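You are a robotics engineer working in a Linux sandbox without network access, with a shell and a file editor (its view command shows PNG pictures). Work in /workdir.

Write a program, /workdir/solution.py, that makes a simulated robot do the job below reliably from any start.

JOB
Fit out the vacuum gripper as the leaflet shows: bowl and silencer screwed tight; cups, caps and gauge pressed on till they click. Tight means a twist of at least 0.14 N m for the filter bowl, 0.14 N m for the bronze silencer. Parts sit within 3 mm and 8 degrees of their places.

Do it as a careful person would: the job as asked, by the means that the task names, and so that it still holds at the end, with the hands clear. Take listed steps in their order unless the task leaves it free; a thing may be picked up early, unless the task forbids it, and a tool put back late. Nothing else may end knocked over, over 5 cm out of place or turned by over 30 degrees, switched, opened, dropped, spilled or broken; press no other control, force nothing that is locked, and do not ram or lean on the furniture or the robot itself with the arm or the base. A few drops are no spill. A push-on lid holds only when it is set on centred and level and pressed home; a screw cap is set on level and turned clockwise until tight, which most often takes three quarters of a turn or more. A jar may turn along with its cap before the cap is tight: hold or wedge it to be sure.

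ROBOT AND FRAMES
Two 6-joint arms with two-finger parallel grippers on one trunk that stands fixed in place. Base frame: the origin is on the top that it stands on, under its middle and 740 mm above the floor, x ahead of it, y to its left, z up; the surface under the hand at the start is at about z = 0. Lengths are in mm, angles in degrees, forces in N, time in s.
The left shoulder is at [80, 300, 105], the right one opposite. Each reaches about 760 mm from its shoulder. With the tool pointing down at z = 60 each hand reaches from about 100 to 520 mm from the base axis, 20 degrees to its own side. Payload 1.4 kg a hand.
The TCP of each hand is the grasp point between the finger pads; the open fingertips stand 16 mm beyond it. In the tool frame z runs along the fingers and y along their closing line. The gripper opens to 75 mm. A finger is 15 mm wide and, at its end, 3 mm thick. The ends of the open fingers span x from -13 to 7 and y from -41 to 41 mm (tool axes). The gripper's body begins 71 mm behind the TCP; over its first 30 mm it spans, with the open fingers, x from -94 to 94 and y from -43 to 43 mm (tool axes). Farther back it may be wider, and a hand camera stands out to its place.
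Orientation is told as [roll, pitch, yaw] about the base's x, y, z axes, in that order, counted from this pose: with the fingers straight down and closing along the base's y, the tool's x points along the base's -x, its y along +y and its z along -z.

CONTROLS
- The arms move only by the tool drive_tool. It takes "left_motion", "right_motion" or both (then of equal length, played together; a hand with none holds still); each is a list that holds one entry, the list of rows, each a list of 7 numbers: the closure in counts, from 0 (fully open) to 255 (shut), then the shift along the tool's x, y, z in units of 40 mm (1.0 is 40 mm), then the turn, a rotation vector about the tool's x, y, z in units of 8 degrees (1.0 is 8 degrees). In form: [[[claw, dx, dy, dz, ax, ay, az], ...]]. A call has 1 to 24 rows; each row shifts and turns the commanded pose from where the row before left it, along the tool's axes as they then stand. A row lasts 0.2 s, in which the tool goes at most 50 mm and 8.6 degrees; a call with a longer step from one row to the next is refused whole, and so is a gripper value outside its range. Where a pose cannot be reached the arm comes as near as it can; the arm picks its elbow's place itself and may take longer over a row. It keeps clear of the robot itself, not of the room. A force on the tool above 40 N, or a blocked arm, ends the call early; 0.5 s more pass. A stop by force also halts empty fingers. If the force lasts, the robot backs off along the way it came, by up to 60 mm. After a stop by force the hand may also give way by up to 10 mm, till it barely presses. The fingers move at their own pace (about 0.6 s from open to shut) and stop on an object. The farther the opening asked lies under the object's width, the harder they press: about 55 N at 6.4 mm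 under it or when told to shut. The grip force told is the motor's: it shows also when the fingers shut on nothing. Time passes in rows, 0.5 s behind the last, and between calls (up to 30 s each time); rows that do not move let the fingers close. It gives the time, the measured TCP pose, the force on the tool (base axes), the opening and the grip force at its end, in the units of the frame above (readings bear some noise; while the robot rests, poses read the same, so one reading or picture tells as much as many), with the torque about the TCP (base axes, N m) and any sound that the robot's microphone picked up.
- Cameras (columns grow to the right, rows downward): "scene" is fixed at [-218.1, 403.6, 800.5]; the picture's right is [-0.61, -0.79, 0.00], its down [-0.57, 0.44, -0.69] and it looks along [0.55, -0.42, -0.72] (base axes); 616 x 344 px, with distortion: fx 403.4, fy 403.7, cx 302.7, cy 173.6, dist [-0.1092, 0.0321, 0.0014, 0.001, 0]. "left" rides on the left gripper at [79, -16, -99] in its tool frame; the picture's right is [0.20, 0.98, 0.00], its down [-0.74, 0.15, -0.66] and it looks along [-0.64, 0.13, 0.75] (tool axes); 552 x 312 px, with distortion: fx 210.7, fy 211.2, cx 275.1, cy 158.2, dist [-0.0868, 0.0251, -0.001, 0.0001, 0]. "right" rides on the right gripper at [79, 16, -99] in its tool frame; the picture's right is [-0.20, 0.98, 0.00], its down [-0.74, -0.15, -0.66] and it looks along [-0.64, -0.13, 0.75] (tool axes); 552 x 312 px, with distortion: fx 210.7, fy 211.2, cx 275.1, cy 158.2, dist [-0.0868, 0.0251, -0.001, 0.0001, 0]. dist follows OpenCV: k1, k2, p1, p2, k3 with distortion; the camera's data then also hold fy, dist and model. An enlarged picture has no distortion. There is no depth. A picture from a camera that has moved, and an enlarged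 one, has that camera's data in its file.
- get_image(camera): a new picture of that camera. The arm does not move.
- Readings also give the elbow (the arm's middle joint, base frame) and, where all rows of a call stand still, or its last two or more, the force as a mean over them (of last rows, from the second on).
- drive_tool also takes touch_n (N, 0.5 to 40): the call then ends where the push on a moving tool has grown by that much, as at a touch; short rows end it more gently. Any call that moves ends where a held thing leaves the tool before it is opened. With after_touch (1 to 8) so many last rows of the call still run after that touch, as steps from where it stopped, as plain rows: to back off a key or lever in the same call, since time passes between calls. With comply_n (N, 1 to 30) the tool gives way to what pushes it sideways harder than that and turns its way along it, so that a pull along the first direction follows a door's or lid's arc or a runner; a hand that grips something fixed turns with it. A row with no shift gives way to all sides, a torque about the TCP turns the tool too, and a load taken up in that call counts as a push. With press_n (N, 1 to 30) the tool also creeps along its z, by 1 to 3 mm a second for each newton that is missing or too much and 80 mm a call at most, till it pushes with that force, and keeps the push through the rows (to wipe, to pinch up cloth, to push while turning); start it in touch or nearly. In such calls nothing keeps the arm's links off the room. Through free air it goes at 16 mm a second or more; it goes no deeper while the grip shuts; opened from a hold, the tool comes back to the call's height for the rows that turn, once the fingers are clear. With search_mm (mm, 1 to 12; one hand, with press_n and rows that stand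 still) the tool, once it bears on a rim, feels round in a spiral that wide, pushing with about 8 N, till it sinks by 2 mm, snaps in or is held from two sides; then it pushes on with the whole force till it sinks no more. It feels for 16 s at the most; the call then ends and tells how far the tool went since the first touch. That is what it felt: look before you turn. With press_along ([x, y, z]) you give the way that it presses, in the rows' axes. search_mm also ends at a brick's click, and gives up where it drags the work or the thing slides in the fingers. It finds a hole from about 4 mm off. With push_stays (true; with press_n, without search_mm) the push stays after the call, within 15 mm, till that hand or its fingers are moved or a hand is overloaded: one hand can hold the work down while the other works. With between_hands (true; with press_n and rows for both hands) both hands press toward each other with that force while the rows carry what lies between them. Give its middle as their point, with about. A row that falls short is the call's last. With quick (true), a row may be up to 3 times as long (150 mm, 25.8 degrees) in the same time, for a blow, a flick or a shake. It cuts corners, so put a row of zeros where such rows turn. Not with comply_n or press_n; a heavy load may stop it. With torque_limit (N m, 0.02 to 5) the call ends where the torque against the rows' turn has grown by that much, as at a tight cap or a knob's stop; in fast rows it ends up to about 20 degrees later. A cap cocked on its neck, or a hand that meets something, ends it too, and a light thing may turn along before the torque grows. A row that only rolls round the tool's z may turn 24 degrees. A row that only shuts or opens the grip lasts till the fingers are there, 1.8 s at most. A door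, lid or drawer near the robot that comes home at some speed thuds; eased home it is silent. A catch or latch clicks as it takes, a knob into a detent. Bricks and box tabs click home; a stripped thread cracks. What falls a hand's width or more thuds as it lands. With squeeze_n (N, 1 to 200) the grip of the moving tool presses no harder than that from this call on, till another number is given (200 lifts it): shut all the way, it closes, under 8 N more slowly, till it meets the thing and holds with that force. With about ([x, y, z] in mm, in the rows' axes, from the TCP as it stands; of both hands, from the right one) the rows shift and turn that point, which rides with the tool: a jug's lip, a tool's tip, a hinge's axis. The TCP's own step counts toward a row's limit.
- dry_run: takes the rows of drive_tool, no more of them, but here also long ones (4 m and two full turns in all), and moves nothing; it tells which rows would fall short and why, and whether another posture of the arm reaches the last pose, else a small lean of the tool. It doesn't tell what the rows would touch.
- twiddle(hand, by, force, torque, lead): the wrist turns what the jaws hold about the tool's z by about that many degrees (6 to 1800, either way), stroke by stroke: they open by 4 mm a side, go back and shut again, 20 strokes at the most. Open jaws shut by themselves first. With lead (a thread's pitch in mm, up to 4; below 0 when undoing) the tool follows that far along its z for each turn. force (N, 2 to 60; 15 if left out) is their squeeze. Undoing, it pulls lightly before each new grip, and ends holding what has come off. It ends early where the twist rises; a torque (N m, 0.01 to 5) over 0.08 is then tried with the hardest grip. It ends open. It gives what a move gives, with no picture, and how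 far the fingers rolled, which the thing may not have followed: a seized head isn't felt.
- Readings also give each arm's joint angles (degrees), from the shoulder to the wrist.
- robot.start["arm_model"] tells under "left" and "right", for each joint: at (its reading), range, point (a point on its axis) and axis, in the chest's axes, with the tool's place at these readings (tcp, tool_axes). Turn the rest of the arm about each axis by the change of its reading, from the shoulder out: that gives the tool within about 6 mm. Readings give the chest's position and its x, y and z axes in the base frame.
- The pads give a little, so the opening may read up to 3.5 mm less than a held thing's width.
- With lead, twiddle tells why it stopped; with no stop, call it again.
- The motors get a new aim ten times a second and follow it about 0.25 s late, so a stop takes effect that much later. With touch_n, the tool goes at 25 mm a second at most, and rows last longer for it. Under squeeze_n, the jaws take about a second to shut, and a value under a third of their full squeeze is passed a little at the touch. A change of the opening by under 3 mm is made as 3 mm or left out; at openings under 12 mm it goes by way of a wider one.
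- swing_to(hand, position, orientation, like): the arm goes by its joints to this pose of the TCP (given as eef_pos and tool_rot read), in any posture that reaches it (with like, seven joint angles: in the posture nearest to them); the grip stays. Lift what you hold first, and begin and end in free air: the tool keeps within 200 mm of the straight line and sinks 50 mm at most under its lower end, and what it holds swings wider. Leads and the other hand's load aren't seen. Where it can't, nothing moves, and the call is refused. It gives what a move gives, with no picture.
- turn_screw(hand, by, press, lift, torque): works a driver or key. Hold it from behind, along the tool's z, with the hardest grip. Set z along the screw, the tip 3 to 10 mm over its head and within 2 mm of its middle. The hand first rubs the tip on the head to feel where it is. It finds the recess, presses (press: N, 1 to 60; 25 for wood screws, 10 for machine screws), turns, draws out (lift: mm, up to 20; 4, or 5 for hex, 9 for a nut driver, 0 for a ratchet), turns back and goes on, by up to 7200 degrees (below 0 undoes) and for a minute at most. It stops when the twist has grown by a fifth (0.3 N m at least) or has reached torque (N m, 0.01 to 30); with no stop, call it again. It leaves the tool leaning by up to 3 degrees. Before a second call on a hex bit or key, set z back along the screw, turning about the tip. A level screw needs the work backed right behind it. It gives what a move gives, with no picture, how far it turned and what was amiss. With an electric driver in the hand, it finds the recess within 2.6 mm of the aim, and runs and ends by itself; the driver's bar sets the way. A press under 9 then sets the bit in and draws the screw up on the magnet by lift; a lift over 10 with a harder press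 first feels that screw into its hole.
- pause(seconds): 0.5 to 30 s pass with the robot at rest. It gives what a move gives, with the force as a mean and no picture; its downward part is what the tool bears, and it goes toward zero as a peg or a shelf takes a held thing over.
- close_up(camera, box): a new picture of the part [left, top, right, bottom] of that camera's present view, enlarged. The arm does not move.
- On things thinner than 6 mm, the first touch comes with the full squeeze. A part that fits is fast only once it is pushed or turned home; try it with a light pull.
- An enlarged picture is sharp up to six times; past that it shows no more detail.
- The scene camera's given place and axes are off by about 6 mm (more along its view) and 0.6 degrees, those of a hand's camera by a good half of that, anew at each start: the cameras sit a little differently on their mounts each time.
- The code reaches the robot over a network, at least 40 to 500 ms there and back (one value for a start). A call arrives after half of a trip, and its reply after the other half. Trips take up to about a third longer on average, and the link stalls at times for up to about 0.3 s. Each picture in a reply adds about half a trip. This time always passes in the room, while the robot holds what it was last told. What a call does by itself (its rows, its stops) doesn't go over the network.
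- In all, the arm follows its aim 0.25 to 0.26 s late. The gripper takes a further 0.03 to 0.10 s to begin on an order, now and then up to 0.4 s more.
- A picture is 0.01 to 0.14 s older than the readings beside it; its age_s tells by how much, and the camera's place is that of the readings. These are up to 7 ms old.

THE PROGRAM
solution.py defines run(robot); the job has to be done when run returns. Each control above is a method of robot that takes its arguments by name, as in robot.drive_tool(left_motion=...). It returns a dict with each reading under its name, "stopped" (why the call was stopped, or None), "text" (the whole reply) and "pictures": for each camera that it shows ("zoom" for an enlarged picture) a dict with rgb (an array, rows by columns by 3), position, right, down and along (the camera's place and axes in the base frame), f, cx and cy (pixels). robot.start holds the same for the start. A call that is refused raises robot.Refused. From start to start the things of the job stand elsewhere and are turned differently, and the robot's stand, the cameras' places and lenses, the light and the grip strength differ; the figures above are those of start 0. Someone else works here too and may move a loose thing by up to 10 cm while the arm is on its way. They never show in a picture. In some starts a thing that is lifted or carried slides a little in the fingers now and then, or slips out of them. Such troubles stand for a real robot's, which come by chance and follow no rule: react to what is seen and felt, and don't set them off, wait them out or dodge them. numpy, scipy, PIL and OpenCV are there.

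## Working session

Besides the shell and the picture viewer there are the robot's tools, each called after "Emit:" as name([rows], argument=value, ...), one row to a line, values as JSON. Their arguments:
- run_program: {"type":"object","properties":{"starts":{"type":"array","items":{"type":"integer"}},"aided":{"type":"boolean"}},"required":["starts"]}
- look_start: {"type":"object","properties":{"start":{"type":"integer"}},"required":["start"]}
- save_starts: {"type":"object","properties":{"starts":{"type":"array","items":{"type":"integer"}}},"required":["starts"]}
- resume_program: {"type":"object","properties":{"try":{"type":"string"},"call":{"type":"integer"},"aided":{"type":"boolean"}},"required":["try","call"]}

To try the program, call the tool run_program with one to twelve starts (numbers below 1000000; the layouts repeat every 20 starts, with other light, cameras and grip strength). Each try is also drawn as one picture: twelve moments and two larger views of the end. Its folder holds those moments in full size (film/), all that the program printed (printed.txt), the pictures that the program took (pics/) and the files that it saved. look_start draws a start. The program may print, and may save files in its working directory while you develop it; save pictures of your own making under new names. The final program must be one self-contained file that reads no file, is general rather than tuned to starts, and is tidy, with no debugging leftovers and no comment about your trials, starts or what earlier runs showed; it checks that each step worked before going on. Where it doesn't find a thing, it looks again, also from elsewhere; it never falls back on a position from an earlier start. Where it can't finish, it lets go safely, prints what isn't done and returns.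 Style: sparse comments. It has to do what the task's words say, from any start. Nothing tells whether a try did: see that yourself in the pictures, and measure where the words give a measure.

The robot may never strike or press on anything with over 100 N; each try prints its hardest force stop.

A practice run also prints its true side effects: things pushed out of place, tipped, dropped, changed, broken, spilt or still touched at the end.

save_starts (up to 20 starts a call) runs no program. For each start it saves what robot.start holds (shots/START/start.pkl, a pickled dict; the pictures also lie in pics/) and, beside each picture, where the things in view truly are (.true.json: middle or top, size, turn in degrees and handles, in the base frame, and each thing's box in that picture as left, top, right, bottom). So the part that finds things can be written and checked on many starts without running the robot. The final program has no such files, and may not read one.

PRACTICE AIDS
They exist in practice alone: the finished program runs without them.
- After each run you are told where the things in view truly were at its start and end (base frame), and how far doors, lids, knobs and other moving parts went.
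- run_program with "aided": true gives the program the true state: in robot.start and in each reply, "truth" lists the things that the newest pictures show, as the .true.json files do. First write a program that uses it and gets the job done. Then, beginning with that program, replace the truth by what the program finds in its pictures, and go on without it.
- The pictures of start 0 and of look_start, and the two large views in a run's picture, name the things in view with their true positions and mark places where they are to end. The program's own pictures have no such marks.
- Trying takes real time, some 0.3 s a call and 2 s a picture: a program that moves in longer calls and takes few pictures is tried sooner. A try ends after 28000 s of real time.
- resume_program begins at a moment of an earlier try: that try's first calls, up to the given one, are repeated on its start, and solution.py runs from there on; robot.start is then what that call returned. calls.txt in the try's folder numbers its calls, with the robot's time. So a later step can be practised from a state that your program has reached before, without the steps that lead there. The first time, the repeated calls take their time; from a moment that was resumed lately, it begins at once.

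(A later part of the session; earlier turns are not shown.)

```bash
cd /workdir; ls; wc -l src/*; cat mk.sh; cat src/a_geom.py src/b_shapes.py
```

```text
__pycache__
dev
mk.sh
pics
runs
shots
solution.py
src
start0
   89 src/a_geom.py
  172 src/b_shapes.py
  206 src/c_vision.py
  168 src/c_zfind.py
  370 src/d_arm.py
  139 src/e_plan.py
  665 src/f_job.py
 1809 total
#!/bin/bash
cd /workdir; cat src/[a-z]_*.py dev/head.py dev/$1.py > solution.py; python3 -m py_compile solution.py && echo built
from collections import namedtuple

import cv2
import numpy as np
from numpy.linalg import inv, norm
from scipy.sparse.csgraph import dijkstra
from scipy.spatial.transform import Rotation as Rot

X, Y, Z = np.eye(3)


# ---------------------------------------------------------------- geometry

def pose(p=(0, 0, 0), R=None):
    T = np.eye(4)
    T[:3, 3] = p
    if R is not None:
        T[:3, :3] = R
    return T


def spin(degrees):
    return Rot.from_rotvec(degrees, degrees=True).as_matrix()


def spin_of(R):
    return Rot.from_matrix(R).as_rotvec(degrees=True)


def rolled(axis, radians):
    """Rotations about one of the three axes."""
    R, (i, j) = np.tile(np.eye(3), (len(radians), 1, 1)), ((axis + 1) % 3, (axis + 2) % 3)
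    R[:, i, i] = R[:, j, j] = np.cos(radians)
    R[:, j, i], R[:, i, j] = np.sin(radians), -np.sin(radians)
    return R


def twist(v):
    return pose(v[:3], spin(v[3:]))


def twist_of(T):
    return np.r_[T[:3, 3], spin_of(T[:3, :3])]


def move(T, P):
    return P @ T[:3, :3].T + T[:3, 3]


def shifted(T, d):
    return pose(d) @ T


def unit(v):
    return v / (norm(v, axis=-1, keepdims=True) + 1e-12)


def angle(a, b):
    return np.degrees(np.arctan2(norm(np.cross(a, b)), a @ b))


def turn_onto(a, b):
    return spin(unit(np.cross(a, b)) * angle(a, b))


def blend(A, B, s):
    R = A[:3, :3] @ spin(s * spin_of(A[:3, :3].T @ B[:3, :3]))
    return pose(A[:3, 3] + s * (B[:3, 3] - A[:3, 3]), R)


def tool_axes(roll, pitch, yaw):
    return Rot.from_euler('xyz', [roll, pitch, yaw], degrees=True).as_matrix() @ np.diag([-1., 1, -1])


def segment(a, b, step=2.):
    a, b = np.asarray(a, float), np.asarray(b, float)
    n = max(2, int(norm(b - a) / step))
    return a + (np.arange(n)[:, None] + .5) / n * (b - a), np.tile(unit(b - a), (n, 1))


def circle(r, z, step=1.5):
    t = np.linspace(0, 2 * np.pi, int(np.clip(2 * np.pi * r / step, 10, 80)), endpoint=False)
    return np.c_[r * np.cos(t), r * np.sin(t), 0 * t + z], np.c_[-np.sin(t), np.cos(t), 0 * t]


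def join(edges):
    return np.vstack([e[0] for e in edges]), np.vstack([e[1] for e in edges])


# ---------------------------------------------------------------- shapes

class Solid:
    """Body of revolution about z, given by its outline of (radius, height); it is clear above `opaque`."""

    def __init__(self, outline, faint=(), step=.8, opaque=999):
        self.outline, self.step = np.array(outline, float), step
        o = self.outline
        self.radius, self.height = o.max(0)
        self.centre, self.half = Z * self.height / 2, np.array([self.radius, self.radius, self.height / 2])
        self.bound = np.hypot(self.radius, self.height / 2)
        self.rims = [circle(r, z, step) for i, (r, z) in enumerate(o) if r > 0 and i not in faint]
        section = np.zeros((int(self.height * 20) + 21, int(self.radius * 20) + 31), np.uint8)
        corners = np.where(o[:, :1] > 0, o, o - [.5, 0]) * 20 + 10
        cv2.fillPoly(section, [np.round(corners).astype(np.int32)], 1)
        section[int(opaque * 20) + 10:] = 0
        self.section = cv2.erode(section, np.ones((3, 3), np.uint8)) > 0

    def edges(self, eye):
        edges = list(self.rims)
        reach, side = np.hypot(eye[0], eye[1]), np.arctan2(eye[1], eye[0])
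        for (r0, z0), (r1, z1) in zip(self.outline, self.outline[1:]):
            if z1 - z0 > 2.2:
                cos = (r0 - (r1 - r0) / (z1 - z0) * (z0 - eye[2])) / reach
                for t in side + np.array([-1, 1]) * np.arccos(cos) if abs(cos) < 1 else ():
                    e = np.array([np.cos(t), np.sin(t), 0])
                    edges.append(segment(r0 * e + z0 * Z, r1 * e + z1 * Z, self.step))
        return join(edges)

    def blocks(self, P, ray, far):
        t = ((self.centre - P) * ray).sum(1)
        low, high = np.clip(t - self.bound, .4, far), np.clip(t + self.bound, .4, far)
        steps = low[:, None] + (high - low)[:, None] * np.linspace(0, 1, 32) ** 2
        P = P[:, None] + ray[:, None] * steps[..., None]
        rows, cols = self.section.shape
        r = (np.hypot(P[..., 0], P[..., 1]) * 20 + 10).astype(int).clip(0, cols - 1)
        return self.section[(P[..., 2] * 20 + 10).astype(int).clip(0, rows - 1), r].any(1)

    def distance(self, P):
        d = np.stack([np.hypot(P[..., 0], P[..., 1]) - self.radius,
                      abs(P[..., 2] - self.height / 2) - self.height / 2], -1)
        return norm(np.maximum(d, 0), axis=-1) + np.minimum(d.max(-1), 0)


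class Nut(Solid):
    def __init__(self, r, height):
        super().__init__([(0, 0), (.86 * r, 0), (.86 * r, height), (0, height)])
        v = [r * np.array([np.cos(t), np.sin(t), 0]) for t in np.radians(np.arange(0, 361, 60))]
        self.lines = join([segment(a + z * Z, b + z * Z) for a, b in zip(v, v[1:]) for z in (0, height)])

    def edges(self, eye):
        return self.lines


class Box:
    def __init__(self, low, high):
        low, high = np.array(low, float), np.array(high, float)
        self.centre, self.half = (low + high) / 2, (high - low) / 2
        self.bound = norm(self.half)
        signs = np.array([(a, b, c) for a in (-1, 1) for b in (-1, 1) for c in (-1, 1)])
        self.corners = self.centre + signs * self.half
        self.lines = join([segment(self.corners[i], self.corners[j], 3.) for i in range(8) for j in range(i)
                           if abs(signs[i] - signs[j]).sum() == 2])

    def edges(self, eye):
        return self.lines

    def blocks(self, P, ray, far):
        a, b = ((self.centre + side * (self.half - .02) - P) / (ray + 1e-9) for side in (-1, 1))
        return np.maximum(np.minimum(a, b).max(1), .4) < np.minimum(np.maximum(a, b).min(1), far)

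    def distance(self, P):
        d = abs(P - self.centre) - self.half
        return norm(np.maximum(d, 0), axis=-1) + np.minimum(d.max(-1), 0)


def post(r, foot, top, chamfer):
    return Solid([(0, foot), (r, foot), (r, top - chamfer), (r - chamfer, top), (0, top)], step=1.5)


# The manifold's frame: origin on its top between the nipples, y toward the filter.
DECK = 46.
NIPPLES = [(29, 0), (-29, 0)]
STEMS = [(29, 55), (29, -55), (-29, 55), (-29, -55)]
FILTER, PORT, FITTING = (0, 118), (28, -115), (-30, -115)
PLATE = Box((-55, -145, -30), (55, 150, 0))
MANIFOLD = [(PLATE, pose())] + [(shape, pose((*xy, 0))) for shape, places in [
    (Nut(9.35, 4.1), STEMS), (post(4.95, 4.1, 41.15, 1.5), STEMS),
    (Nut(8.85, 2.7), NIPPLES), (post(3.9, 2.7, 15., 1.2), NIPPLES),
    (Solid([(0, 0), (15, 0), (15, 10.15), (0, 10.15)], step=1.5), [FILTER]), (post(4.85, 10.15, 24.1, 1.45), [FILTER]),
    (Solid([(6, 0), (11.25, 0), (11.25, 9.2), (10.4, 10), (6, 10)], faint=[0], step=1.5), [PORT]),
    (Solid([(4.1, 0), (7.6, 0), (7.6, 8), (7.35, 10.6), (4.1, 10.6)], faint=[0], step=1.5), [FITTING])] for xy in places]
FEET = [(Box((-55, -145, -DECK), (55, 150, -30)), pose())] + [(Box((-76, y - 13, -DECK), (76, y + 13, 4 - DECK)), pose()) for y in (-86, 91)]


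def finger_outline(width):
    """Edges of the two fingers as their own camera sees them, in the tool frame."""
    lines = [((-5.3, 0, 15), (-40.7, 1.9, -24)), ((6.7, .3, 16), (6.7, 2, 16)),
             ((7, 3.5, 12), (7, 7.1, -8)), ((7, 8.8, -14), (7, 17.2, -34))]
    return join([segment(*(np.array(line) + Y * width / 2) * [1, side, 1], .3 if line[0][2] == 16 else 1.5)
                 for side in (-1, 1) for line in lines])


FINGER = [np.array([(-5.3, 0, 16), (6.7, 0, 16), (6.7, 2.5, 16), (7, 8, -12), (7, 1, -12), (-30, 1, -12)]),
          np.array([(7, 8, -12), (7, 1, -12), (-30, 1, -12), (7, 23, -45), (7, 27, -60), (7, 2, -60), (-58, 2, -45)])]
PALM = np.array([(x, y, z) for x, z, half in [(-80, -60, 42), (8, -60, 42), (8, -72, 44), (-20, -160, 40), (-80, -160, 40)] for y in (-half, half)])
STAND, GAUGE_IN_STAND = Box((-50, -22, 0), (50, 22, 34)), 21
LEAFLET, LEAFLET_LEAN = Box((0, -210, 0), (110, 210, 306)), pose(R=spin(Y * 30))
LEANING_TILTS = (25, 45, 65, 110, 130, 152)


def tube(bore, r, height):
    c = .72
    return Solid([(bore, c), (bore + c, 0), (r - c, 0), (r, c), (r, height - c), (r - c, height), (bore + c, height),
                  (bore, height - c), (bore, c)], faint=[0, 1, 2, 5, 6, 8])


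class Kind:
    """A kind of part.

    `tints` lists its colours by the height up to which they reach, `rests` the tilts at which it can lie.
    Its foot meets the manifold at the height `entry` and is home at `seat`; the fingertips reach `grip` below its top.
    """

    def __init__(self, name, shape, tints, rests, places, entry, seat, grip, squeeze, clicks=False, screws=False, clear=0):
        self.name, self.shape, self.tints, self.rests = name, shape, tints, rests
        self.places, self.entry, self.seat = places, entry, seat
        self.grip, self.squeeze, self.clicks, self.screws = grip, squeeze, clicks, screws
        self.clear = clear or entry
        self.stands = (0, -10, 10) if shape.outline[1, 0] > 5 else ()
        self.width, self.bulk = 2 * shape.radius, post(shape.radius, 0, shape.height, 1)
        t = np.arange(8) * np.pi / 4
        self.points = np.array([(r * np.cos(a), r * np.sin(a), z) for a in t
                                for r, z in shape.outline[shape.outline[:, 0] > 3]])

    def resting(self, tilt):
        """The pose at this tilt on a level surface, with the middle over the origin and the top toward x."""
        T = pose(R=spin(Y * tilt)) @ pose(-self.shape.centre)
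        return shifted(T, -Z * move(T, self.points)[:, 2].min())

    def poses(self, leaning=False):
        """All the ways in which it may rest over the origin, freely or leaning on something."""
        tilts = LEANING_TILTS if leaning else self.rests
        return [pose(R=spin(Z * yaw)) @ self.resting(tilt) for tilt in tilts for yaw in range(0, 360 if tilt % 180 else 1, 15)]

    def hold(self, lean):
        """The part's pose in a tool that leans from its axis about the closing line."""
        R = tool_axes(0, -lean, 0).T
        depth = self.grip / 2 if abs(lean) < 30 else min(self.grip / 2, self.shape.radius - 4.5)
        height = self.grip / 2 if abs(lean) > 120 else self.shape.height - self.grip / 2
        return pose((0, 0, 16 - depth) - R @ Z * height, R)


CAP = Kind('cap', Solid([(3.9, 0), (7.9, 0), (7.9, 15.95), (6.5, 18.05), (0, 18.05)]),
           {'red': 99}, (0, 90, 180), NIPPLES, 15, 4.5, 11, 40, clicks=True)
ELEMENT = Kind('filter element', tube(5.45, 11.97, 26), {'light': 99}, (0, 90), [FILTER], 24.1, 10.15, 14, 30)
BOWL = Kind('filter bowl', Solid([(16.3, 0), (20.1, 0), (20.85, .9), (20.85, 11.4), (19.55, 11.4), (19.55, 41.3),
                                  (17.05, 44.3), (0, 44.3), (0, 40.2), (16.3, 40.2)], faint=[0, 1, 3], opaque=11.5),
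            {'dark': 11.5, 'glass': 99}, (0, 90, 180), [FILTER], 10, 0, 20, 45, screws=True, clear=36.2)
CARTRIDGE = Kind('cartridge', Solid([(0, 0), (4.5, 0), (5.7, 1.5), (5.7, 28), (8.5, 28), (8.5, 42.3), (7.8, 43), (3, 43), (0, 43)],
                                    faint=[2, 3]), {'warm': 99}, (0, 84, 180), [PORT], 10, -18, 13, 30)
SILENCER = Kind('silencer', Solid([(11.7, 0), (15.2, 0), (15.95, .8), (15.95, 10.9), (15.42, 10.9), (15.42, 42.2),
                                   (13.05, 45.2), (0, 45.2)], faint=[1, 3]),
                {'dark': 11.5, 'warm': 99}, (0, 90, 180), [PORT], 10, 0, 20, 55, screws=True, clear=25)
GAUGE = Kind('gauge', Solid([(0, 0), (4, 0), (4, 13), (7, 13), (7, 19), (19.9, 19), (19.9, 34), (18.05, 34), (0, 34)], faint=[2, 3, 4]),
             {'dark': 33, 'white': 99}, (0, 50, 90, 180), [FITTING], 10.6, -1.5, 14, 50, clicks=True)
SLEEVE = Kind('sleeve', tube(5.45, 9.47, 25.5), {'dark': 99}, (0, 90), STEMS, 41.15, 4.1, 14, 30)
CUP = Kind('cup', Solid([(0, 0), (9.45, 0), (9.45, 12), (15.45, 16.1), (10, 20.3), (15.45, 24.65), (10, 28.5), (17.72, 36.15),
                         (2.9, 29.15), (0, 29.15)], faint=[2, 4, 6]), {'green': 99}, (0, 83, 180), STEMS, 41.15, 29.8, 23, 12, clicks=True)
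KINDS = [CAP, ELEMENT, BOWL, CARTRIDGE, SILENCER, GAUGE, SLEEVE, CUP]
LIGHT_KINDS = [ELEMENT, BOWL, GAUGE]
```

```bash
cd /workdir; cat src/c_vision.py src/c_zfind.py
```

```text
# ---------------------------------------------------------------- pictures and edge fitting

def hidden(P, eye, things):
    """Which points are covered, seen from the eye, by things given as (shape, pose)."""
    ray, far = unit(eye - P), norm(eye - P, axis=1)
    covered = np.zeros(len(P), bool)
    for shape, T in things:
        to = move(T, shape.centre) - P
        t = (to * ray).sum(1)
        i = np.flatnonzero(~covered & (t > -shape.bound) & ((to * to).sum(1) - t * t < shape.bound ** 2))
        if len(i):
            back = inv(T)
            covered[i] = shape.blocks(move(back, P[i]), unit(ray[i] @ back[:3, :3].T), far[i])
    return covered


def sample(image, u):
    flat = u.reshape(len(u), -1, 2).astype(np.float32)
    values = cv2.remap(image, flat[..., 0], flat[..., 1], cv2.INTER_LINEAR, borderMode=cv2.BORDER_REPLICATE)
    return values.reshape(u.shape[:-1] + image.shape[2:])


class View:
    """A picture; T is the camera's pose, at first as it was read."""
    BORDER = 160

    def __init__(self, picture):
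        self.rgb = np.asarray(picture['rgb'], np.float32)
        self.f, self.middle = picture['f'], np.array([picture['cx'], picture['cy']])
        axes = Rot.from_matrix(np.array([picture['right'], picture['down'], picture['along']]).T)
        self.T = pose(picture['position'], axes.as_matrix())
        self.size = np.array(self.rgb.shape[1::-1])
        self.masked = np.zeros(self.rgb.shape[:2], np.uint8)
        self.tone = np.sqrt(self.rgb / 255 + .01)
        self.smooth = cv2.GaussianBlur(self.tone, (0, 0), .7)
        self.grain = np.median(norm(self.smooth[:, 2:] - self.smooth[:, :-2], axis=2)) / 2
        self.edge_maps = None

    def pixel(self, Q):
        return Q[..., :2] / np.maximum(Q[..., 2:], 1) * self.f + self.middle

    def project(self, P):
        return self.pixel(move(inv(self.T), P))

    def ground(self, u, z):
        ray = np.concatenate([(u - self.middle) / self.f, np.ones(np.shape(u)[:-1] + (1,))], -1) @ self.T[:3, :3].T
        return self.T[:3, 3] + ray * (z - self.T[2, 3]) / np.minimum(ray[..., 2:], -1e-3)

    def shows(self, u):
        x, y = np.clip(u, 0, self.size - 1).astype(int).T
        return ((u > 2) & (u < self.size - 3)).all(1) & (self.masked[y, x] == 0)

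    def hull(self, u, grow=0):
        mask = np.zeros_like(self.masked)
        corners = cv2.convexHull(np.round(np.clip(u, -1e4, 1e4)).astype(np.int32))
        cv2.fillConvexPoly(mask, corners, 1)
        if grow:
            cv2.polylines(mask, [corners], True, 1, int(2 * grow))
        return mask

    def trace(self, M, P, D):
        """Pixels, edge normals and camera coordinates of edge points P with directions D under the pose M."""
        Q = move(M, P)
        u = self.pixel(Q)
        t = unit(self.pixel(Q + .05 * D @ M[:3, :3].T) - u)
        return u, np.c_[-t[:, 1], t[:, 0]], Q

    def nearest_edges(self, u, n, reach):
        s = np.arange(-reach - 1.5, reach + 1.6, .5)
        line = u[:, None] + s[:, None] * n[:, None]
        along = n[:, None, ::-1] * [1, -1]
        profile = sum(sample(self.smooth, line + k * along) for k in (-1.5, 0, 1.5)) / 3
        slope = norm(profile[:, 3:] - profile[:, :-3], axis=2) / 1.5
        a, b, c = slope[:, :-2], slope[:, 1:-1], slope[:, 2:]
        offset = (s[2:-3] + .25) + .25 * (a - c) / np.minimum(a - 2 * b + c, -1e-9)
        peak = (b >= a) & (b > c) & (b > max(.007, 1.7 * self.grain))
        strength = np.where(peak, np.minimum(b / .06, 1), 0)
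        best = (np.sqrt(strength) * np.exp(-2 * np.minimum(abs(offset) / reach, 5) ** 2)).argmax(1)
        i = np.arange(len(u))
        return np.where(peak[i, best], offset[i, best], 0), strength[i, best]

    def best_shifts(self, u, n, reach):
        """The shifts that lay the most edge points on edges of their direction, with their scores."""
        if self.edge_maps is None:
            soft = cv2.GaussianBlur(self.tone, (0, 0), 1.)
            gx, gy = cv2.Sobel(soft, cv2.CV_32F, 1, 0) / 8, cv2.Sobel(soft, cv2.CV_32F, 0, 1) / 8
            a, b = (gx * gx - gy * gy).sum(2), 2 * (gx * gy).sum(2)
            power, way = np.hypot(a, b), np.arctan2(b, a) / 2
            maps = [power / (power + .018 ** 2) * np.cos(way - k * np.pi / 8) ** 8 for k in range(8)]
            maps = [cv2.GaussianBlur(cv2.dilate(m, np.ones((2, 2))), (0, 0), 1.2) - .08 for m in maps]
            self.edge_maps = [np.pad(m * (self.masked == 0), self.BORDER) for m in maps]
        reach = int(min(reach, self.BORDER / 2 - 1))
        ways = np.round(np.arctan2(n[:, 1], n[:, 0]) * 8 / np.pi).astype(int) % 8
        near = ((u > -reach) & (u < self.size + reach)).all(1)
        total = np.zeros((2 * reach + 1,) * 2, np.float32)
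        for (x, y), k in zip(np.round(u[near] + .5).astype(int) + self.BORDER - reach, ways[near]):
            total += self.edge_maps[k][y:y + 2 * reach + 1, x:x + 2 * reach + 1]
        peaks = np.argwhere(total == cv2.dilate(total, np.ones((5, 5))))
        return [(total[y, x], np.array([x, y]) - reach) for y, x in peaks[np.argsort(-total[tuple(peaks.T)])[:4]]]


class Fit:
    """Fits a rigid set of things to the edges in a view.

    M takes the set's frame to the camera's. Each column of `freedom` is a twist in the
    set's frame (mm, degrees) of the size by which M may be wrong.
    """

    def __init__(self, view, things, M, freedom, covers=()):
        self.view, self.things, self.covers = view, things, list(covers)
        self.start, self.freedom = M, freedom
        self.x = np.zeros(freedom.shape[1])
        self.share = self.count = self.score = 0

    @property
    def M(self):
        return self.start @ twist(self.freedom @ self.x)

    def spread(self):
        return self.freedom @ inv(self.information) @ self.freedom.T

    def outline(self):
        eye = inv(self.M)[:3, 3]
        edges = []
        for shape, T in self.things:
            P, D = shape.edges(move(inv(T), eye))
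            edges.append((move(T, P), D @ T[:3, :3].T))
        P, D = join(edges)
        Q = move(self.M, P)
        keep = (Q[:, 2] > 20) & (abs(self.view.pixel(Q) - self.view.size / 2) < self.view.size / 2 + 80).all(1)
        keep[keep] = ~hidden(P[keep], eye, list(self.things) + self.covers)
        return P[keep], D[keep]

    def flow(self, P):
        """How the points' pixels change with x."""
        u = self.view.pixel(move(self.M, P))
        steps = [self.start @ twist(self.freedom @ (self.x + e)) for e in np.eye(len(self.x)) * 1e-3]
        return np.stack([self.view.pixel(move(M, P)) - u for M in steps], -1) * 1e3

    def guesses(self, spread=3., step=2.2):
        """Tries the ways in which the outline may deform, each with all shifts; the best come first."""
        P, D = self.outline()
        thin = slice(None, None, 1 + len(P) // 350)
        P, D = P[thin], D[thin]
        if len(P) < 12:
            return []
        flow = self.flow(P)
        shift = flow.mean(0)
        to_x = shift.T @ inv(shift @ shift.T + np.eye(2))
        still = np.eye(len(self.x)) - to_x @ shift
        _, sizes, modes = np.linalg.svd(((flow - shift) @ still).reshape(-1, len(self.x)), full_matrices=False)
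        tries = np.zeros((1, len(self.x)))
        for size, mode in zip(sizes[:3] / np.sqrt(len(P)), modes @ still.T):
            n = min(int(.75 * spread * size / step), 3)
            tries = (tries[:, None] + np.arange(-n, n + 1)[:, None] * mode * .75 * spread / (n + .5)).reshape(-1, len(self.x))
        reach = spread * norm(shift, 2) + 2
        found = []
        for x in self.x + tries:
            u, n, _ = self.view.trace(self.start @ twist(self.freedom @ x), P, D)
            found += [(score, x + to_x @ d) for score, d in self.view.best_shifts(u, n, reach)]
        distinct = []
        for _, x in sorted(found, key=lambda f: -f[0])[:60]:
            if all(np.sqrt(((flow @ (x - other)) ** 2).sum(1).mean()) > 3 for other in distinct):
                distinct.append(x)
        return distinct

    def solve(self, tries=5):
        """The best of the fits that grow from the first guesses; more are tried while none is good."""
        fits = [self]
        for k, x in enumerate(self.guesses()[:7]):
            if k >= tries and max(fit.share for fit in fits) > .66:
                break
            fit = Fit(self.view, self.things, self.start, self.freedom, self.covers)
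            fit.x = x
            fits.append(fit.refine() if 0 < fit.refine().share < .66 else fit)
        return max(fits, key=lambda fit: fit.score - fit.x @ fit.x / 4 if fit.count else -1e9)

    def refine(self, reaches=(6, 4, 3, 3, 2, 2)):
        for k, reach in enumerate(reaches):
            if k in (0, 2):
                outline = self.outline()
            u, n, _ = self.view.trace(self.M, *outline)
            seen = self.view.shows(u)
            if seen.sum() < 12:
                self.share = self.count = self.score = 0
                return self
            gap, strength = self.view.nearest_edges(u[seen], n[seen], reach)
            J = (self.flow(outline[0][seen]) * n[seen, :, None]).sum(1)
            dx = np.zeros_like(self.x)
            for _ in range(6):
                w = strength / (1 + (4 * (gap - J @ dx) / reach) ** 2)
                self.information = J.T @ (J * w[:, None]) + np.eye(len(dx))
                dx = np.linalg.solve(self.information, J.T @ (w * gap) - self.x)
            self.x = self.x + dx
        hit = (strength > 0) & (abs(gap - J @ dx) < .8)
        self.count, self.share, self.score = hit.sum(), hit.mean(), np.sqrt(strength)[hit].sum()
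        return self


def freedoms(shift, turn, about=(0, 0, 0), axes=np.eye(3)):
    """Twists along and around the given axes through a point; zero sizes are left out."""
    columns = [np.r_[s * a, 0, 0, 0] for s, a in zip(np.broadcast_to(shift, 3), axes.T) if s]
    columns += [np.r_[np.cross(about, np.radians(t * a)), t * a] for t, a in zip(np.broadcast_to(turn, 3), axes.T) if t]
    return np.array(columns).T


# ---------------------------------------------------------------- finding things by colour

def tint_maps(view):
    """Masks of the pixels by their colour relative to the table's."""
    log = np.log(cv2.GaussianBlur(view.rgb, (0, 0), .8) + 8)
    colour = np.dstack([log[..., :2] - log[..., 2:], log.mean(2)])
    free = colour[view.masked == 0][::7]
    table = np.median(free[np.argsort(free[:, 0] + free[:, 1])[:len(free) // 3]], 0)
    like = free[norm((free - table)[:, :2], axis=1) < .1]
    red, green, light = np.moveaxis(colour - [*np.median(like[:, :2], 0), np.percentile(like[:, 2], 65)], 2, 0)
    maps = {'table': (np.hypot(red, green) < .12) & (light > -1.05), 'red': red > 2.4 * np.maximum(green, .08) + .25,
            'green': (green > .25) & (green > red + .15), 'warm': (red > .62) & (green > .3) & (red < 2.4 * green + .25)}
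    plain = ~np.any(list(maps.values()), 0)
    maps.update(plain=plain, dark=plain & (light < -.3), light=plain & (light > -.8), white=plain & (light > -.05),
                glass=plain & (abs(light + .25) < .6))
    return maps


def locate(views, inside, outside, low, high, yaws):
    """Where a light thing stands, by points that lie on it and on the table around it; with a score up to 1."""
    points = np.vstack([inside, outside])
    sign = np.r_[np.ones(len(inside)), -np.ones(len(outside))]
    maps = [tint_maps(view) for view in views]
    maps = [np.pad((m['light'] * 1. - m['table']) * (view.masked == 0), 1) for m, view in zip(maps, views)]
    for step in (16, 4):
        xy = np.mgrid[low[0]:high[0] + 1:step, low[1]:high[1] + 1:step].reshape(2, -1).T
        scores = []
        for yaw in yaws:
            P = np.pad(xy, ((0, 0), (0, 1)))[:, None] + points @ spin(Z * yaw).T
            votes = 0
            for view, m in zip(views, maps):
                u = np.clip(view.project(P) + 1.5, 0, view.size + 1).astype(int)
                votes = votes + m[u[..., 1], u[..., 0]]
            scores.append((np.clip(votes, -1, 1) * sign).mean(1))
        k, i = np.unravel_index(np.argmax(scores), np.shape(scores))
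        best, low, high, yaws = (*xy[i], yaws[k]), xy[i] - 20, xy[i] + 20, yaws[k] + np.arange(-6, 6.1, 1.5)
    return np.array(best), np.max(scores)


def frame_points(low, high, margins):
    """Points (x, y) on rectangles that lie outside the given one by each of the margins."""
    points = []
    for m in margins:
        (x0, y0), (x1, y1) = np.array(low) - m, np.array(high) + m
        points += [(x, y) for x in (x0, x1) for y in np.linspace(y0, y1, 9)]
        points += [(x, y) for y in (y0, y1) for x in np.linspace(x0, x1, 7)]
    return np.array(points)


def locate_manifold(views):
    inside, outside = (np.insert(frame_points((-55, -147), (55, 147), m), 2, DECK, 1) for m in [(-6, -20), (8, 25)])
    return locate(views, inside, outside, (150, -400), (550, 400), np.arange(0, 180, 10.))


def locate_leaflet(views):
    inside, outside = (frame_points((0, -210), (120, 210), m) for m in [(-4, -12), (5, 16)])
    inside, outside = (move(LEAFLET_LEAN, np.insert(p[p[:, 0] < 100, ::-1], 0, 0, 1)) for p in (inside, outside))
    (x, y, yaw), score = locate(views, inside, outside, (400, -450), (700, 450), np.arange(-40, 41, 8.))
    return pose((x, y, 0), spin(Z * yaw)) @ LEAFLET_LEAN, score


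def hull_points(shape):
    if isinstance(shape, Box):
        return shape.corners
    return np.vstack([circle(shape.radius, z, 4)[0] for z in (shape.outline[:, 1].min(), shape.height)])


def patches(kind, eye):
    """Convex patches of one tint each that make up a part's look, from back to front."""
    o = kind.shape.outline
    pieces = [(a, b) for a, b in zip(o, o[1:]) if abs(b - a).max() > 2]
    pieces.sort(key=lambda piece: -abs((piece[0][1] + piece[1][1]) / 2 - eye[2]))
    return [(np.vstack([circle(r + .01, z, 4)[0] for r, z in (a, b)]),
             next(tint for tint, top in kind.tints.items() if (a[1] + b[1]) / 2 < top)) for a, b in pieces]


def match(view, maps, look, T, key, reach):
    """Slides a thing's look over the tint maps; gives its score, up to 1, and the shift in pixels."""
    pixels = [view.project(move(T, points)) for points, _ in look]
    low, high = np.vstack(pixels).min(0), np.vstack(pixels).max(0)
    rim = int((high - low).min() / 7) + 2
    low, size = np.floor(low).astype(int) - rim, np.ceil(high - low).astype(int) + 2 * rim + 1
    if size.max() > 2 * view.size.max():
        return 0, np.zeros(2)
    names = sorted({tint for _, tint in look})
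    painted = np.zeros(size[::-1], np.uint8)
    for u, (_, tint) in zip(pixels, look):
        cv2.fillConvexPoly(painted, cv2.convexHull(np.round(u - low).astype(np.int32)), names.index(tint) + 1)
    around = (cv2.dilate(painted, np.ones((2 * rim + 1,) * 2)) > 0) & (painted == 0)

    def votes(tint, where):
        window = cv2.warpAffine(maps[tint], np.c_[np.eye(2), reach - low], tuple(map(int, size + 2 * reach)), flags=cv2.INTER_NEAREST)
        return cv2.matchTemplate(window, where.astype(np.float32), cv2.TM_CCORR)

    score = sum(votes(tint, painted == i + 1) for i, tint in enumerate(names)) - votes('+' + key, around)
    _, best, _, at = cv2.minMaxLoc(score)
    return best / (painted > 0).sum(), np.array(at) - reach


def blobs(view, mask, least, level=0):
    """The middles of the patches in a mask that cover so many square mm, with their areas."""
    _, _, stats, middles = cv2.connectedComponentsWithStats(cv2.morphologyEx(mask.astype(np.uint8), cv2.MORPH_OPEN, np.ones((2, 2))))
    areas = stats[1:, 4] * (move(inv(view.T), view.ground(middles[1:], level + 15))[:, 2] / view.f) ** 2
    return [(u, area) for u, area in zip(middles[1:], areas) if area > least]


def recognise(view, kinds, level=0, leaning=False):
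    """The parts of these kinds, and the stand (as None), that rest on a level surface in view: (score, kind, pose)."""
    tints = tint_maps(view)
    maps = {tint: ((m * 2. - 1) * (view.masked == 0)).astype(np.float32) for tint, m in tints.items()}
    maps['glass'][tints['table']] = 0
    maps.update({'+' + tint: np.maximum(m, 0) for tint, m in maps.items()})
    found = []
    for kind in kinds:
        shape, key = (kind.shape, list(kind.tints)[-1]) if kind else (STAND, 'plain')
        anchor = shape.centre + Z * (list(kind.tints.values())[0] / 2 if kind and len(kind.tints) > 1 else 0)
        poses = kind.poses(leaning) if kind else [pose(R=spin(Z * yaw)) for yaw in range(0, 180, 10)]
        if kind is GAUGE and not leaning:
            poses[0] = shifted(poses[0], Z * GAUGE_IN_STAND)
        for u, area in blobs(view, maps[key] > 0, .4 * shape.bound ** 2, level):
            if area > 9 * shape.bound ** 2:
                continue
            tries = []
            for T in poses:
                height = level + move(T, anchor)[2]
                T = shifted(T, view.ground(u, height) - move(T, anchor))
                look = patches(kind, move(inv(T), view.T[:3, 3])) if kind else [(STAND.corners, 'plain')]
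                score, d = match(view, maps, look, T, key, int(.6 * shape.bound * view.f / norm(T[:3, 3] - view.T[:3, 3])))
                tries.append((score, shifted(T, view.ground(u + d, height) - view.ground(u, height))))
            tries.sort(key=lambda t: -t[0])
            for score, T in tries[:4]:
                whole = view.project(move(T, hull_points(shape)))
                if score > max(.4, tries[0][0] - .12) and view.shows(whole).mean() > .5:
                    tilt = 8 if leaning else 1
                    free = freedoms([2, 2, 3], [tilt, tilt, 6], shape.centre, T[:3, :3].T)
                    fit = Fit(view, [(shape, pose())], inv(view.T) @ T, free).refine()
                    if leaning:
                        found.append((score + fit.refine().share - .1, kind, view.T @ fit.M))
                    else:
                        found.append((score + fit.share + .05 * (T[2, 2] > .99), kind, T))
    chosen = []
    for score, kind, T in sorted(found, key=lambda f: -f[0]):
        if all((k is None) != (kind is None) and GAUGE in (k, kind) or norm((T - other)[:2, 3]) > 30 for _, k, other in chosen):
            chosen.append((score, kind, T))
    return chosen


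def make_out(view, kind, spots, things):
    """A part that rests among the things near one of the spots, found by its edges alone: (score, kind, pose)."""
    eye, tries = view.T[:3, 3], []
    for rest in kind.poses():
        for spot in spots[view.shows(view.project(spots))]:
            T = shifted(rest, spot)
            P, D = kind.shape.edges(move(inv(T), eye))
            seen = ~hidden(P[::3], move(inv(T), eye), [(kind.shape, pose())])
            u, n, Q = view.trace(inv(view.T) @ T, P[::3][seen], D[::3][seen])
            middle = view.project(move(T, kind.shape.centre))
            for score, d in view.best_shifts(u, n, 13 * view.f / Q[:, 2].mean())[:1]:
                height = move(T, kind.shape.centre)[2]
                tries.append((score / len(u), shifted(T, view.ground(middle + d, height) - view.ground(middle, height))))
    best = 0, kind, None
    for _, T in sorted(tries, key=lambda t: -t[0])[:25]:
        free = freedoms([2, 2, 1], [.5, .5, 6], kind.shape.centre, T[:3, :3].T)
        fit = Fit(view, [(kind.shape, pose())], inv(view.T) @ T, free, [(s, inv(T) @ U) for s, U in things]).refine()
        inside = min(s.distance(move(inv(U) @ view.T @ fit.M, kind.points)).min() for s, U in things) < -3
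        if fit.count > max(80, len(fit.outline()[0]) / 2) and not inside:
            best = max(best, (2 * fit.share - .22, kind, view.T @ fit.M), key=lambda f: f[0])
    return best
```

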